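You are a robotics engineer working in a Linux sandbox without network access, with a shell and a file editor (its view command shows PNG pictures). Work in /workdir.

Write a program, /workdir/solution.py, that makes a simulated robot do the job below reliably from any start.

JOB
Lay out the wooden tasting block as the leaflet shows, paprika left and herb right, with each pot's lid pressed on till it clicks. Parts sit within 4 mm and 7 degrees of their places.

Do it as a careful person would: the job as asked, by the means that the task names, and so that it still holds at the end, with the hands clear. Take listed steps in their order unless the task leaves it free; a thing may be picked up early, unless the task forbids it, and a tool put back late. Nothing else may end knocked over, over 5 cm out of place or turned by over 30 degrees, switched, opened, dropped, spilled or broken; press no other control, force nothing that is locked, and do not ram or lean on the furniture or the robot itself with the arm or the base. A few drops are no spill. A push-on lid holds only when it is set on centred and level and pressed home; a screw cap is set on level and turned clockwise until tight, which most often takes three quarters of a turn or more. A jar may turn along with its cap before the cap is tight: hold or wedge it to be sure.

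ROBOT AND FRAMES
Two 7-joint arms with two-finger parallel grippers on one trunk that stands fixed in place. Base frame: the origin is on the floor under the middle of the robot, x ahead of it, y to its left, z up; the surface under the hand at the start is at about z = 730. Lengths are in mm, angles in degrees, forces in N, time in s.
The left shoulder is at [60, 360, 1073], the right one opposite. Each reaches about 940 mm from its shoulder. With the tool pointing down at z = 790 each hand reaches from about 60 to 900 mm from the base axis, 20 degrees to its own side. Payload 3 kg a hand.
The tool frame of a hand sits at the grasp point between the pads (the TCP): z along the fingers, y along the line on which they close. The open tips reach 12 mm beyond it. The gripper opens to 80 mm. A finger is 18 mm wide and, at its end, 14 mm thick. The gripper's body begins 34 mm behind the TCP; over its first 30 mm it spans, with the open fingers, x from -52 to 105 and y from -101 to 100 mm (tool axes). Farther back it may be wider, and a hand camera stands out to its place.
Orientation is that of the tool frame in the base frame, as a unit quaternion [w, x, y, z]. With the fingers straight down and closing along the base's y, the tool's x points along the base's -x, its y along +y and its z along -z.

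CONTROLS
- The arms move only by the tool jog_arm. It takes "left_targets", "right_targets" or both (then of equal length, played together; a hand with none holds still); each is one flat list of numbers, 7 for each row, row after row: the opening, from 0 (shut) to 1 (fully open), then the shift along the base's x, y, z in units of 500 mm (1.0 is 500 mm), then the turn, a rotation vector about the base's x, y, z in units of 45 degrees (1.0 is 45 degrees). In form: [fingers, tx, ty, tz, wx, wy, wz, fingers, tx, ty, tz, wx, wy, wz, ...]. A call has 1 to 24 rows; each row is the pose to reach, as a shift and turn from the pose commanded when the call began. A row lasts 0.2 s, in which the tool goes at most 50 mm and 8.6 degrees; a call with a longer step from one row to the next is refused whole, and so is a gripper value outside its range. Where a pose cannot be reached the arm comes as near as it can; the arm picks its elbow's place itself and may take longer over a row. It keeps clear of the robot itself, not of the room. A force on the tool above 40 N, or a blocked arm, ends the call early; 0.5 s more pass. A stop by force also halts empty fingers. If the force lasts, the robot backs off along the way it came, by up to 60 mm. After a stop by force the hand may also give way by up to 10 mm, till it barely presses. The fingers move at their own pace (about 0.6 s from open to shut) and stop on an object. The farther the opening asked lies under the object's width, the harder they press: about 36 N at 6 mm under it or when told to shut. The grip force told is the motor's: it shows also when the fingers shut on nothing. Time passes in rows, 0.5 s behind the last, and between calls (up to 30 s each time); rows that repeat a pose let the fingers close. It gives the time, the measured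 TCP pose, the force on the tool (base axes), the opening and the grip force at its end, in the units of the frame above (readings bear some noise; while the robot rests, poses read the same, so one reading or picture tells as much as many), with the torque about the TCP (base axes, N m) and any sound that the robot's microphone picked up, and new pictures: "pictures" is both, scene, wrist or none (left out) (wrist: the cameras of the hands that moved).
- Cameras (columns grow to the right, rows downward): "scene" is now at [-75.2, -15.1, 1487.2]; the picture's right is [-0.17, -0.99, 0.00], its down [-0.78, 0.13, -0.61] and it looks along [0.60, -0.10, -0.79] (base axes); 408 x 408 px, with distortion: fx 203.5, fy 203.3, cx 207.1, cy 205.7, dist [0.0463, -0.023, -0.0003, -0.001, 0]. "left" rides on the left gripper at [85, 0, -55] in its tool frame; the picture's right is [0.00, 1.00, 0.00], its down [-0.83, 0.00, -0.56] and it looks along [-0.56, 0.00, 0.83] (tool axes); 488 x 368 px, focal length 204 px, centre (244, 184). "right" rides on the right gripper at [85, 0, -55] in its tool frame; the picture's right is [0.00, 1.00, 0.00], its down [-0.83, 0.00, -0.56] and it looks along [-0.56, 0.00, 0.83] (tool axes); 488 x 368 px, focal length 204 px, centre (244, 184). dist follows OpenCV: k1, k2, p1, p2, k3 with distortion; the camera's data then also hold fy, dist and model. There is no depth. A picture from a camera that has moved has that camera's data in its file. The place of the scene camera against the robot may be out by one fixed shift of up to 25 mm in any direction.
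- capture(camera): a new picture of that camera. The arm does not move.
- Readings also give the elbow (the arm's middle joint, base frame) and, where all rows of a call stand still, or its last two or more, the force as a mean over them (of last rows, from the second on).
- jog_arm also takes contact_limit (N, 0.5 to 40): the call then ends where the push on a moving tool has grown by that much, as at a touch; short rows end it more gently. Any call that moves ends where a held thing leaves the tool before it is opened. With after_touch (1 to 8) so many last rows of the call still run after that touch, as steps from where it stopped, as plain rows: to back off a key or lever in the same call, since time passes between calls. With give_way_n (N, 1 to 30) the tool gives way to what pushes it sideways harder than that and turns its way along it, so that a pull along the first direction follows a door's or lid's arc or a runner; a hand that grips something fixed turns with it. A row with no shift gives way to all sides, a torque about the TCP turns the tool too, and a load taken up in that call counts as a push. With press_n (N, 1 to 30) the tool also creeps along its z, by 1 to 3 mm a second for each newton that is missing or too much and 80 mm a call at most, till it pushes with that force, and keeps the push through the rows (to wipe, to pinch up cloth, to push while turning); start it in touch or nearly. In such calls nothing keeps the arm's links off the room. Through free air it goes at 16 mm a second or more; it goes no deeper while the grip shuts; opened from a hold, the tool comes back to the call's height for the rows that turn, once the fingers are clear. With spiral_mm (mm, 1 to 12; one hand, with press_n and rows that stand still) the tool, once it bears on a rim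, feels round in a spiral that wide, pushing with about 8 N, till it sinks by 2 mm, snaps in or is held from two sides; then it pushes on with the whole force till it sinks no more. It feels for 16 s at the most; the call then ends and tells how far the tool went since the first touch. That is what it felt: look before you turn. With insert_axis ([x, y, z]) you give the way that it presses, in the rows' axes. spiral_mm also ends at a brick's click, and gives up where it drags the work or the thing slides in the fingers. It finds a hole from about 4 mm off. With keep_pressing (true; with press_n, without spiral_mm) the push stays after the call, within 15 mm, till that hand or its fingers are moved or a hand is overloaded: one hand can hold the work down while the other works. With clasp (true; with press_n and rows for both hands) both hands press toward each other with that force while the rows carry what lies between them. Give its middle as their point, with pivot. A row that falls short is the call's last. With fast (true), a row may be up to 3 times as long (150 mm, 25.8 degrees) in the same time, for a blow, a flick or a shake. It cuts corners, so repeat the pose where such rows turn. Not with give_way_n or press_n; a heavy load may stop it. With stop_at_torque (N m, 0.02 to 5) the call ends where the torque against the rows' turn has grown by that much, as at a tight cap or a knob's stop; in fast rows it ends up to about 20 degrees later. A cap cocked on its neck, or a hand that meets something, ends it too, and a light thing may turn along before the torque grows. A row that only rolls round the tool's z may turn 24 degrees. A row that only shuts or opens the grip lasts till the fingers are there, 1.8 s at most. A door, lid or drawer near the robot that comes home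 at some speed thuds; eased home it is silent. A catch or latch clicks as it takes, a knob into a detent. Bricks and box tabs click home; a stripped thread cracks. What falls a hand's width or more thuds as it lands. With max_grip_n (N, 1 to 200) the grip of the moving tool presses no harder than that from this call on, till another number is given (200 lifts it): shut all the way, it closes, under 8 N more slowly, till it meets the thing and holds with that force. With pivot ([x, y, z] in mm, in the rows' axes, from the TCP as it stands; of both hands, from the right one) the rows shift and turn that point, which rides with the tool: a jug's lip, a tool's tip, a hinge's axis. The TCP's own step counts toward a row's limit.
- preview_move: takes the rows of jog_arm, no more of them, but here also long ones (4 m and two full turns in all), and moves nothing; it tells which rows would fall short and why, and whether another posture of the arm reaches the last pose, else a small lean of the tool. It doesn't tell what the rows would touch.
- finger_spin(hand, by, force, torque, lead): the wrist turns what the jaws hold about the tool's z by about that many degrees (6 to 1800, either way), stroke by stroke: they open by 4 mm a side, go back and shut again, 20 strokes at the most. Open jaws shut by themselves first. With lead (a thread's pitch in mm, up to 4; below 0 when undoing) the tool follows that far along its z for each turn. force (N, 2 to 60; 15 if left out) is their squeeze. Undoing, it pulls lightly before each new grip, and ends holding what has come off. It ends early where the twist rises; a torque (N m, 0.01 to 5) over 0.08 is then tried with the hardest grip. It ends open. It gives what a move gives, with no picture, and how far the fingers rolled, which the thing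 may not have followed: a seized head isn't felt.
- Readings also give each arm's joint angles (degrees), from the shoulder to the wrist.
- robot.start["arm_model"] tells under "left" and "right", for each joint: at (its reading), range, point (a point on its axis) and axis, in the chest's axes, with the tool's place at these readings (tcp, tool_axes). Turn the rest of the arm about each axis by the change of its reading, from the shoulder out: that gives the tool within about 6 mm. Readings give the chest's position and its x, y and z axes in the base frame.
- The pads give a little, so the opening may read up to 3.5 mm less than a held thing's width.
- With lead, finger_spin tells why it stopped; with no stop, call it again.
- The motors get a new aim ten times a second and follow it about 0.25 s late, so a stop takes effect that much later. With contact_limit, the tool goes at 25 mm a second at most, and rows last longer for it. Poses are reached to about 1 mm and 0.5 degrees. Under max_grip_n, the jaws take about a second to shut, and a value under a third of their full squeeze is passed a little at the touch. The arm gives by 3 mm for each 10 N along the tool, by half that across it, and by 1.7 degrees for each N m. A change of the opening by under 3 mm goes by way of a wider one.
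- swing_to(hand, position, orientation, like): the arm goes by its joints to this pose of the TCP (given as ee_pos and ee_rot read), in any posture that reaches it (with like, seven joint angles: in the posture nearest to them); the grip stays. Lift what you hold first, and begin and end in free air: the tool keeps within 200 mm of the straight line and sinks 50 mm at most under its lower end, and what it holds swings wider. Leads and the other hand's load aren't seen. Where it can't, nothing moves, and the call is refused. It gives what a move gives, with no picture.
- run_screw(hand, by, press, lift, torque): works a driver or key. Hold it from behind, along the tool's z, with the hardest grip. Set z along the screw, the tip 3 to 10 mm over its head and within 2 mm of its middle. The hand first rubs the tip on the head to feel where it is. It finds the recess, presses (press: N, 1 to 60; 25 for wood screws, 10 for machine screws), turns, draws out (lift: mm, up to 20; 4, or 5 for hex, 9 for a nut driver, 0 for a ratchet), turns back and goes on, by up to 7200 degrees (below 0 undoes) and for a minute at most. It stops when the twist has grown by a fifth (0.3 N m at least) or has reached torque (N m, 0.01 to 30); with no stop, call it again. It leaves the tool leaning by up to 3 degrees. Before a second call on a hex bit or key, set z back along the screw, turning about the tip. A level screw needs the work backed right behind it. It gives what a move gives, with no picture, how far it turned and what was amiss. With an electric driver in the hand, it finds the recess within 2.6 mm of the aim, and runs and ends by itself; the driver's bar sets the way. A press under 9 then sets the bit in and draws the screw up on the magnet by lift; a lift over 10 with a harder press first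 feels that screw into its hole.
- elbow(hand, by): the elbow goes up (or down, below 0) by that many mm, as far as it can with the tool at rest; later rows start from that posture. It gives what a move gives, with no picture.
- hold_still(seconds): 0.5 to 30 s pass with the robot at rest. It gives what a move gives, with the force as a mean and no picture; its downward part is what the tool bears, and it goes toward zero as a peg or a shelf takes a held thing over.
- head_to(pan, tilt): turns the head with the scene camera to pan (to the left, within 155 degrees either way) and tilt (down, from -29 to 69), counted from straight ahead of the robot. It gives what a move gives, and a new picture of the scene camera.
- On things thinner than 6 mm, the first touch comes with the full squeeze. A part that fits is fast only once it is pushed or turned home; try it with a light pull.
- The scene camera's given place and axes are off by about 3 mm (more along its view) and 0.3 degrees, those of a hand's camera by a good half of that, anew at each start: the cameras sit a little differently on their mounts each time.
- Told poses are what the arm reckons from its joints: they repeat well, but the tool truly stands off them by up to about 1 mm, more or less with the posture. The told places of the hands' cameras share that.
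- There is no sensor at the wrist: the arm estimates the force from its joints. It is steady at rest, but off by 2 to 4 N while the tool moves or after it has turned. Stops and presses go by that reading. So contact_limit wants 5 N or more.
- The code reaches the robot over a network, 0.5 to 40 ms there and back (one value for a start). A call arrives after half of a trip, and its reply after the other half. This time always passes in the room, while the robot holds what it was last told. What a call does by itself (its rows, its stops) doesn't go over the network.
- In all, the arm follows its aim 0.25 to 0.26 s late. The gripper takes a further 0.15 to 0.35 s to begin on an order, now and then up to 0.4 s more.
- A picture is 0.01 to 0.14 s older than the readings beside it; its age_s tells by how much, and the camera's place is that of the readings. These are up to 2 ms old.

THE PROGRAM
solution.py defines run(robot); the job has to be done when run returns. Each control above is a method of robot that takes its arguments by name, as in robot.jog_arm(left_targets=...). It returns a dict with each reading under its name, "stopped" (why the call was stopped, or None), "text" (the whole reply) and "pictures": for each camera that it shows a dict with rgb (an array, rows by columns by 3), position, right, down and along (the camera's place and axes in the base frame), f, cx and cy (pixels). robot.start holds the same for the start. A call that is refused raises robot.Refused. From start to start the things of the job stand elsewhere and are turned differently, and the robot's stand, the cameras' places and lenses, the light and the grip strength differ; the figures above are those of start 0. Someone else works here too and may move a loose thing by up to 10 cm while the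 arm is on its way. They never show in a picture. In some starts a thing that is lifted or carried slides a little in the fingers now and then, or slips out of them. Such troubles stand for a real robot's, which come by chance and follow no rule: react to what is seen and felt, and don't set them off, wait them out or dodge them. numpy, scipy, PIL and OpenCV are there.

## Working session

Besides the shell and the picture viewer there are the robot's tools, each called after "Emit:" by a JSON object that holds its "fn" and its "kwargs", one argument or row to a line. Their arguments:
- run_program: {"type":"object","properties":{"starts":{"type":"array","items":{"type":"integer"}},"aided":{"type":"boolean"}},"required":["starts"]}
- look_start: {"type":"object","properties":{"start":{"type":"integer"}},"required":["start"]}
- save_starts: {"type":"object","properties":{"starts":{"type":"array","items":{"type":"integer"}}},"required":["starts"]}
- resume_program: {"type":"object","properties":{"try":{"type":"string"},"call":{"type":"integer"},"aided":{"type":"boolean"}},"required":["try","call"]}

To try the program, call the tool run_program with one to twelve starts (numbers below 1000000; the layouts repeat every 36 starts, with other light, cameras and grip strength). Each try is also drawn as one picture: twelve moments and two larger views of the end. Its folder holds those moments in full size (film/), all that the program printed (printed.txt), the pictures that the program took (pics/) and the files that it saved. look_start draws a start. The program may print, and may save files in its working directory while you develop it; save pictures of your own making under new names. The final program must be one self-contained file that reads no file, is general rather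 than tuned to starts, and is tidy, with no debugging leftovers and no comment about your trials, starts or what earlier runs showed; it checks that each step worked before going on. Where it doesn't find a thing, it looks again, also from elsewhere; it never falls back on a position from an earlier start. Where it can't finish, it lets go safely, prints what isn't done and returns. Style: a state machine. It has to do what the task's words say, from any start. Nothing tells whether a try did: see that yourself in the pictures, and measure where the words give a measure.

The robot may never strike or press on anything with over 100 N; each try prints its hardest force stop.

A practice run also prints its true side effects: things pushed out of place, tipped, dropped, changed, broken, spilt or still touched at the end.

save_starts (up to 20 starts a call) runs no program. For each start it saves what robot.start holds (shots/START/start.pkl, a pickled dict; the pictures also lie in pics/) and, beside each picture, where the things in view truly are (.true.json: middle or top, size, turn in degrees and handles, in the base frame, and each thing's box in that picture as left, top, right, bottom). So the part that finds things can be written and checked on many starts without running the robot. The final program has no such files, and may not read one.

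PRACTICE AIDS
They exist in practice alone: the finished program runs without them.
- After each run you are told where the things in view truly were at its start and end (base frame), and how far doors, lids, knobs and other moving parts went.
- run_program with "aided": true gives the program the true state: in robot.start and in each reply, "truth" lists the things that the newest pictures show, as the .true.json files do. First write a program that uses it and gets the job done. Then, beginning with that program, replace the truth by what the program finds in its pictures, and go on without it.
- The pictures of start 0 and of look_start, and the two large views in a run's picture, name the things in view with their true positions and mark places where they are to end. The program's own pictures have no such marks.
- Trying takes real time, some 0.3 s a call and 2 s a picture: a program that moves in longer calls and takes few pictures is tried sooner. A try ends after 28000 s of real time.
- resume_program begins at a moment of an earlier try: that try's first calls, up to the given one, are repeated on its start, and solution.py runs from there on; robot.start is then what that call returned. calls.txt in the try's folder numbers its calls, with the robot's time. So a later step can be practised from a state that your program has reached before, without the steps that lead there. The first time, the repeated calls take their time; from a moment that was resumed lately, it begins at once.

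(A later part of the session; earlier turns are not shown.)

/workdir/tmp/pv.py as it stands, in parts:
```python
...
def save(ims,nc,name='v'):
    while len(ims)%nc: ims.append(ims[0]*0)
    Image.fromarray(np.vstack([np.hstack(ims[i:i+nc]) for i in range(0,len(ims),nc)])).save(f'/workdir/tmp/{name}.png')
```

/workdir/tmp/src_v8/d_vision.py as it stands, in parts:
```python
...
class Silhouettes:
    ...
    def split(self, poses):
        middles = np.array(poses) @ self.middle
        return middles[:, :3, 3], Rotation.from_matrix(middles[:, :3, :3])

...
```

View /workdir/runs/047_start321/film.png

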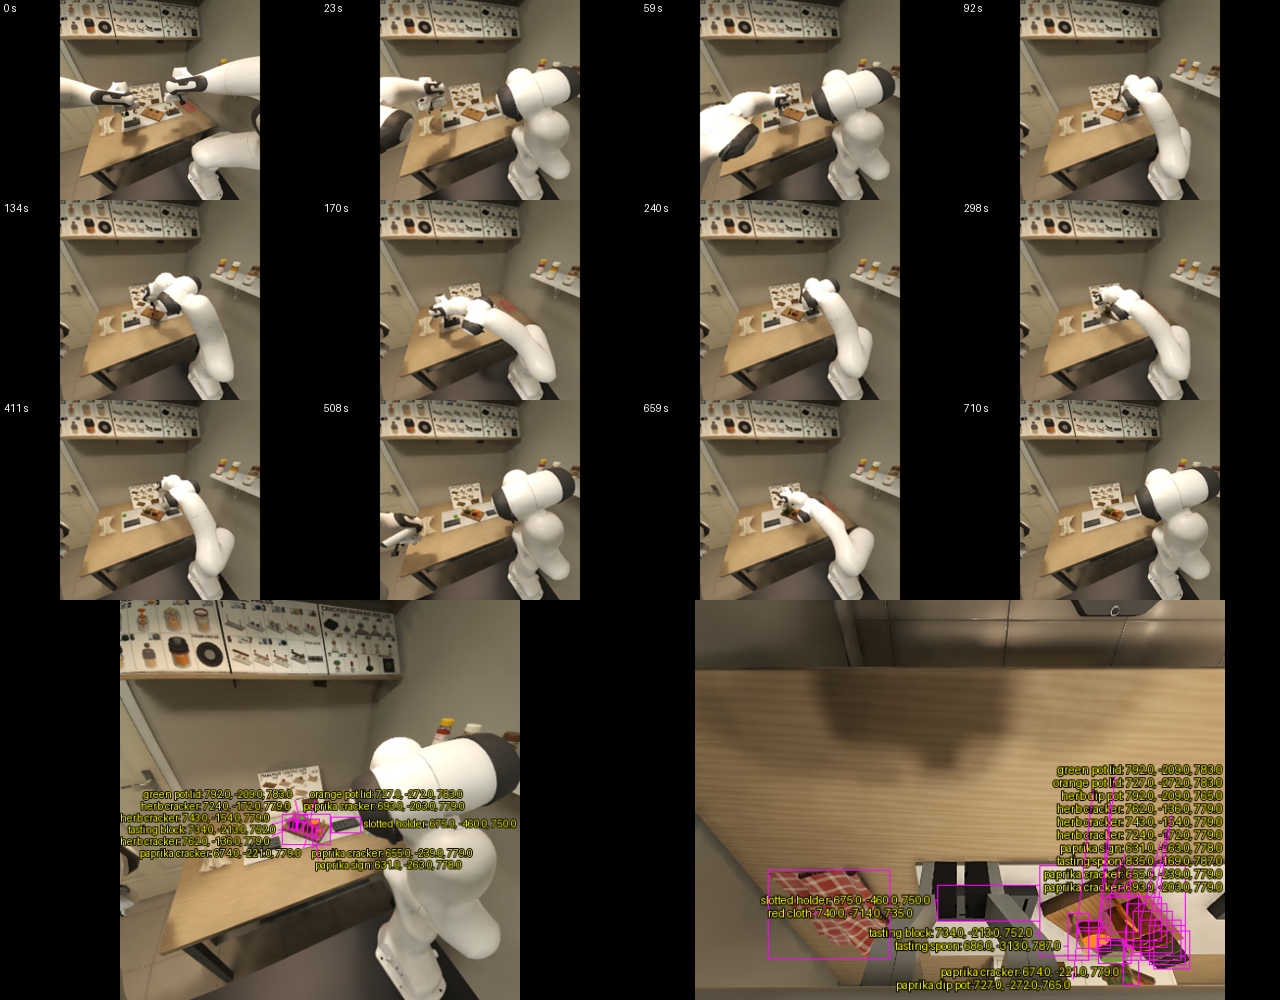

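View /workdir/runs/047_start320/film.png

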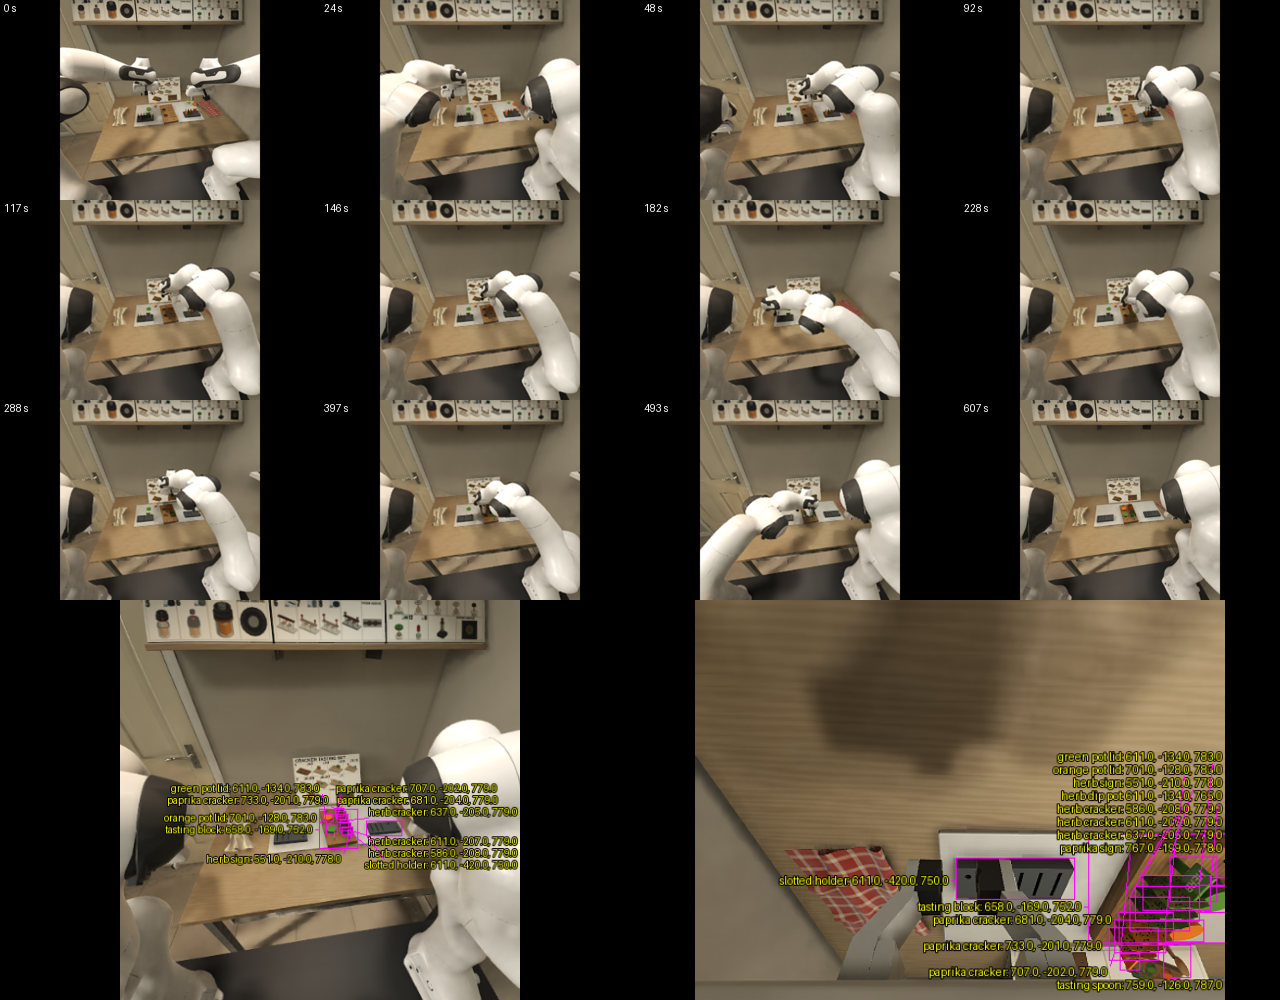

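```bash
cd /workdir; python3 - <<'EOF'
import re,glob
for s in (319,318,320,321,322,323,326,329):
    L=[l.split() for l in open(f'runs/047_start{s}/calls.txt')]
    caps=[int(l[0]) for l in L if l[3]=='capture']
    seq=''.join({'capture':'C','jog_arm':'j','swing_to':'s'}.get(l[3],'?') for l in L)
    print(s,len(L)); print(seq)
EOF
ls runs/047_start318/pics | head -12; cat tmp/gv.py
```

```text
319 418
jssss?jssss?ss?Css?ss?Cs?Cs?Cs?Cs?Css?sss?Cs?Cs?Csss?js?CjCjjjjjs?CjCjjjjCjjs?CjCjjjjjs?CjCjjjjCjjs?CjCjjjjjs?CjCjjjjCjss?jss?CjCjjjjjs?CjCjjjjCjjs?CjCjjjjjs?CjCjjjjCjsss?js?CjCjjjjjs?CjCjjjjCjjs?CjCjjjjjs?CjCjjjjCjjs?CjCjjjjjss?CjCjjjjCjs?jsss?CjCjjjjjs?CjCjjjjCjss?jss?CjCjjjjjss?CjCjjjjCjjs?CjCjjjjjs?CjCjjjjjCjss?jss?CjCjjjjjs?CjCjjjjjCjjs?CjCjjjjjs?CjCjjjjCjss?js?CjCjjjjjs?CjCjjjjCjs?Cs?Cs?Cs?Cs?Cs?Cs?Cs?Cs?Css?
318 480
jssss?jssss?ss?Css?ss?Cs?Cs?Cs?Cs?Css?sss?Cs?Cs?Csss?jss?CjCjjjjjs?CjCjjjjCjjs?CjCjjjjjs?CjCjjjjCjjss?CjCjjjjjs?CjCjjjjCjjs?CjCjjjjjs?CjCjjjjCjss?jss?CjCjjjjjs?CjCjjjjCjjs?CjCjjjjjs?CjCjjjjCjsss?js?CjCjjjjjs?CjCjjjjCjjs?CjCjjjjjs?CjCjjjjCjss?jss?CjCjjjjjss?CjCjjjjCjss?jsss?CjCjjjjjs?CjCjjjjCjjs?CjCjjjjjs?CjCjjjjCjjs?CjCjjjjjs?CjCjjjjjCjss?jss?CjCjjjjjs?CjCjjjjjCjss?jss?CjCjjjjjs?CjCjjjjCjjss?CjCjjjjjs?CjCjjjjCjs?Cs?Cs?Cs?Cs?Cs?Cs?Cs?Cs?Cjs?jjjjjjs?Cs?Cs?Cs?Cs?Cs?Cs?Cs?Cs?Css?
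320 423
jssss?jssss?ss?Css?ss?Cs?Cs?Cs?Cs?Css?sss?Cs?Cs?Csss?js?CjCjjjjjs?CjCjjjjCjjs?CjCjjjjjs?CjCjjjjCjjs?CjCjjjjjs?CjCjjjjCjjs?CjCjjjjjs?CjCjjjjCjjs?CjCjjjjjs?CjCjjjjCjjs?CjCjjjjjs?CjCjjjjCjjs?CjCjjjjjs?CjCjjjjCjjs?CjCjjjjjs?CjCjjjjCjjss?CjCjjjjjjs?Cs?Cs?Cjs?CjCjjjjjs?CjCjjjjCjjs?CjCjjjjjs?CjCjjjjCjjs?CjCjjjjjs?CjCjjjjjCjss?jss?CjCjjjjjs?CjCjjjjjCjss?jss?CjCjjjjjs?CjCjjjjCjjss?CjCjjjjjs?CjCjjjjCjs?Cs?Cs?Cs?Cs?Cs?Cs?Cs?Cs?Cs?
321 464
jssss?jssss?ss?Css?ss?Cs?Cs?Cs?Cs?Css?sss?Cs?Cs?Csss?js?CjCjjjjjs?CjCjjjjCjjs?CjCjjjjjs?CjCjjjjCjjs?jjjjjs?CjCjjjjjs?CjCjjjjCjjs?CjCjjjjjs?CjCjjjjCjjs?CjCjjjjjs?CjCjjjjCjjs?CjCjjjjjs?CjCjjjjCjjs?jjjjjs?CjCjjjjjs?CjCjjjjCjjs?CjCjjjjjs?CjCjjjjCjjs?CjCjjjjjss?CjCjjjjCjjss?CjCjjjjjs?CjCjjjjCjjs?CjCjjjjjss?CjCjjjjjCjss?jss?CjCjjjjjsjsss?s?Cs?Cs?Css?Cs?Cs?Cjs?CjCjjjjjs?CjCjjjjjCjjs?CjCjjjjjs?CjCjjjjCjjs?jjjjjs?CjCjjjjjs?CjCjjjjCjjs?jjjjs?Cs?Cs?Cs?Cs?Cs?Cs?Cs?Cs?Css?
322 457
jssss?jssss?ss?Css?ss?Cs?Cs?Cs?Cs?Css?sss?Cs?Cs?Csss?js?CjCjjjjjs?CjCjjjjCjjs?CjCjjjjjs?CjCjjjjCjss?jss?CjCjjjjjs?CjCjjjjCjjs?CjCjjjjjs?CjCjjjjCjsss?jss?CjCjjjjjs?CjCjjjjCjjs?CjCjjjjjs?CjCjjjjCjjs?CjCjjjjjs?CjCjjjjCjjs?CjCjjjjjs?CjCjjjjCjjs?CjCjjjjjss?CjCjjjjCjsss?jss?CjCjjjjjs?CjCjjjjCjss?jss?CjCjs?Cs?Cs?Cjs?CjCjjjjjs?CjCjjjjCjjs?CjCjjjjjs?CjCjjjjCjss?jss?CjCjjjjjs?CjCjjjjjCjjss?CjCjjjjjs?CjCjjjjCjss?js?CjCjjjjjs?CjCjjjjCjs?Cs?Cs?Cs?Cs?Cs?Cs?Cs?Cs?Css?
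323 515
jssss?jssss?ss?Css?ss?Cs?Cs?Cs?Cs?Css?ss?Cs?Cs?Cjs?CjCjjjjjs?CjCjjjjCjss?js?CjCjjjjjs?CjCjjjjCjjs?CjCjjjjjs?CjCjjjjCjjs?CjCjjjjjss?CjCjjjjCjjs?CjCjjjjjs?CjCjjjjCjjss?CjCjjjjjss?CjCjjjjCjjs?CjCjjjjjs?CjCjjjjCjjs?CjCjjjjjs?CjCjjjjCjjss?CjCjjjjjs?CjCjjjjCjjs?CjCjjjjjs?CjCjjjjCjjss?CjCjjjjjs?CjCjjjjjCjss?jss?CjCjjjjjs?CjCjjjjjCjjs?CjCjjjjjs?CjCjjjjCjss?js?CjCjjjjjss?CjCjjjjCjs?Cs?Cs?Cs?Cs?Cs?Cs?Cs?Cs?Cjs?jjjjjjs?jjjjjs?Cs?Cs?Cs?Cs?Cs?Cs?Cs?Cs?Cjs?jjjjjjs?jjjjjjs?jjjjjjs?jjjjjjs?jjjjjjs?Cs?Cs?Cs?Cs?Cs?Cs?Cs?Cs?Css?
326 426
jjssss?jssss?ss?Css?ss?Cs?Cs?Cs?Cs?Css?sss?Cs?Cs?Csss?jss?CjCjjjjjs?CjCjjjjCjjs?CjCjjjjjs?CjCjjjjCjss?jss?CjCjjjjjs?CjCjjjjCjsss?js?CjCjjjjjs?CjCjjjjCjjs?CjCjjjjjs?CjCjjjjCjjs?CjCjjjjjs?CjCjjjjCjs?Cs?Cs?Cjs?CjCjjjjjs?CjCjjjjCjjs?CjCjjjjjs?CjCjjjjCjss?jss?CjCjjjjjs?CjCjjjjCjss?jss?CjCjjjjjs?CjCjjjjCjjss?CjCjjjjjs?CjCjjjjCjss?jss?CjCjjjjjs?CjCjjjjCjjs?CjCjjjjjs?CjCjjjjCjss?js?CjCjjjjjs?CjCjjjjCjs?Cs?Cs?Cs?Cs?Cs?Cs?Cs?Cs?Css?
329 477
jssss?jssss?ss?Css?ss?Cs?Cs?Cs?Cs?Css?sss?Cs?Cs?Css?js?CjCjjjjjs?CjCjjjjCjjs?CjCjjjjjs?CjCjjjjCjss?jss?CjCjjjjjs?CjCjjjjCjjs?CjCjjjjjs?CjCjjjjCjss?js?CjCjjjjjs?CjCjjjjCjjs?CjCjjjjjs?CjCjjjjCjjs?CjCjjjjjs?CjCjjjjCjjs?CjCjjjjjs?CjCjjjjCjss?jss?CjCjjjjjss?CjCjjjjCjsss?jss?CjCjjjjjs?CjCjjjjCjjs?CjCjjjjjss?CjCjjjjjCjss?jss?CjCjjjjjss?CjCjjjjCjss?jss?CjCjjjjjs?CjCjjjjjCjjs?CjCjjjjjs?CjCjjjjCjjs?CjCjjjjjs?CjCjjjjCjs?Cs?Cs?Cs?Cs?Cs?Cs?Cs?Cs?Cjs?jjjjjjs?Cs?Cs?Cs?Cs?Cs?Cs?Cs?Cs?Css?
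000_left.json
000_left.png
000_right.json
000_right.png
000_scene.json
000_scene.png
020_left.json
020_left.png
028_right.json
028_right.png
032_right.json
032_right.png
import sys
from PIL import Image, ImageDraw
run=sys.argv[1]; nc=int(sys.argv[2]); sc=float(sys.argv[3]); names=sys.argv[4:]
import glob
w,h=int(488*sc),int(368*sc)
W=Image.new('RGB',(w*nc,h*((len(names)+nc-1)//nc)))
for i,n in enumerate(names):
    f=glob.glob(f'/workdir/runs/{run}/pics/{int(n):03d}_*.png')[0]
    im=Image.open(f).convert('RGB').rotate(180).resize((w,h),Image.BICUBIC)
    ImageDraw.Draw(im).text((4,4),f.split('/')[-1],fill=(255,255,0))
    W.paste(im,(w*(i%nc),h*(i//nc)))
W.save('/workdir/tmp/v.png')
```

```bash
cd /workdir; ls runs/047_start323/pics/*.png | tail -28 | xargs -n1 basename | tr '\n' ' '; echo; python3 - <<'EOF'
import glob,re,subprocess
from PIL import Image, ImageDraw
def pics(s): return sorted([f for f in glob.glob(f'runs/047_start{s}/pics/*.png') if not f.split('/')[-1].startswith('000')],key=lambda f:int(re.findall(r'/(\d+)_[a-z]+\.png',f)[0]))
def sheet(fs,nc,out,sc=1):
    w,h=int(488*sc),int(368*sc); W=Image.new('RGB',(w*nc,h*((len(fs)+nc-1)//nc)))
    for i,f in enumerate(fs):
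        im=Image.open(f).convert('RGB').rotate(180).resize((w,h)); ImageDraw.Draw(im).text((4,4),f[14:17]+' '+f.split('/')[-1],fill=(255,255,0)); W.paste(im,(w*(i%nc),h*(i//nc)))
    W.save(out)
P=pics(323)
sheet([P[k+j] for k in (-27,-18,-9) for j in (3,4,6,7)],4,'tmp/v.png')
def idx(s,pat):
    L=[l.split() for l in open(f'runs/047_start{s}/calls.txt')]
    seq=''.join({'capture':'C','jog_arm':'j','swing_to':'s'}.get(l[3],'?') for l in L)
    return seq[:seq.index(pat)].count('C')
fs=[]
i=idx(321,'CjCjjjjjsjsss'); fs+=[pics(321)[i+k] for k in (1,2,5,9)]
i=idx(320,'CjCjjjjjjs?Cs'); fs+=[pics(320)[i+k] for k in (0,1,5,6)]
i=idx(322,'CjCjs?Cs'); fs+=[pics(322)[i+k] for k in (0,1,5,6)]
sheet(fs,4,'tmp/v2.png')
EOF
```

```text
417_right.png 422_right.png 425_right.png 428_right.png 431_right.png 434_right.png 437_right.png 440_right.png 443_right.png 446_right.png 466_right.png 470_right.png 473_right.png 476_right.png 479_right.png 482_right.png 485_right.png 488_right.png 491_right.png 537_right.png 540_right.png 543_right.png 546_right.png 550_right.png 553_right.png 556_right.png 559_right.png 562_right.png 
```

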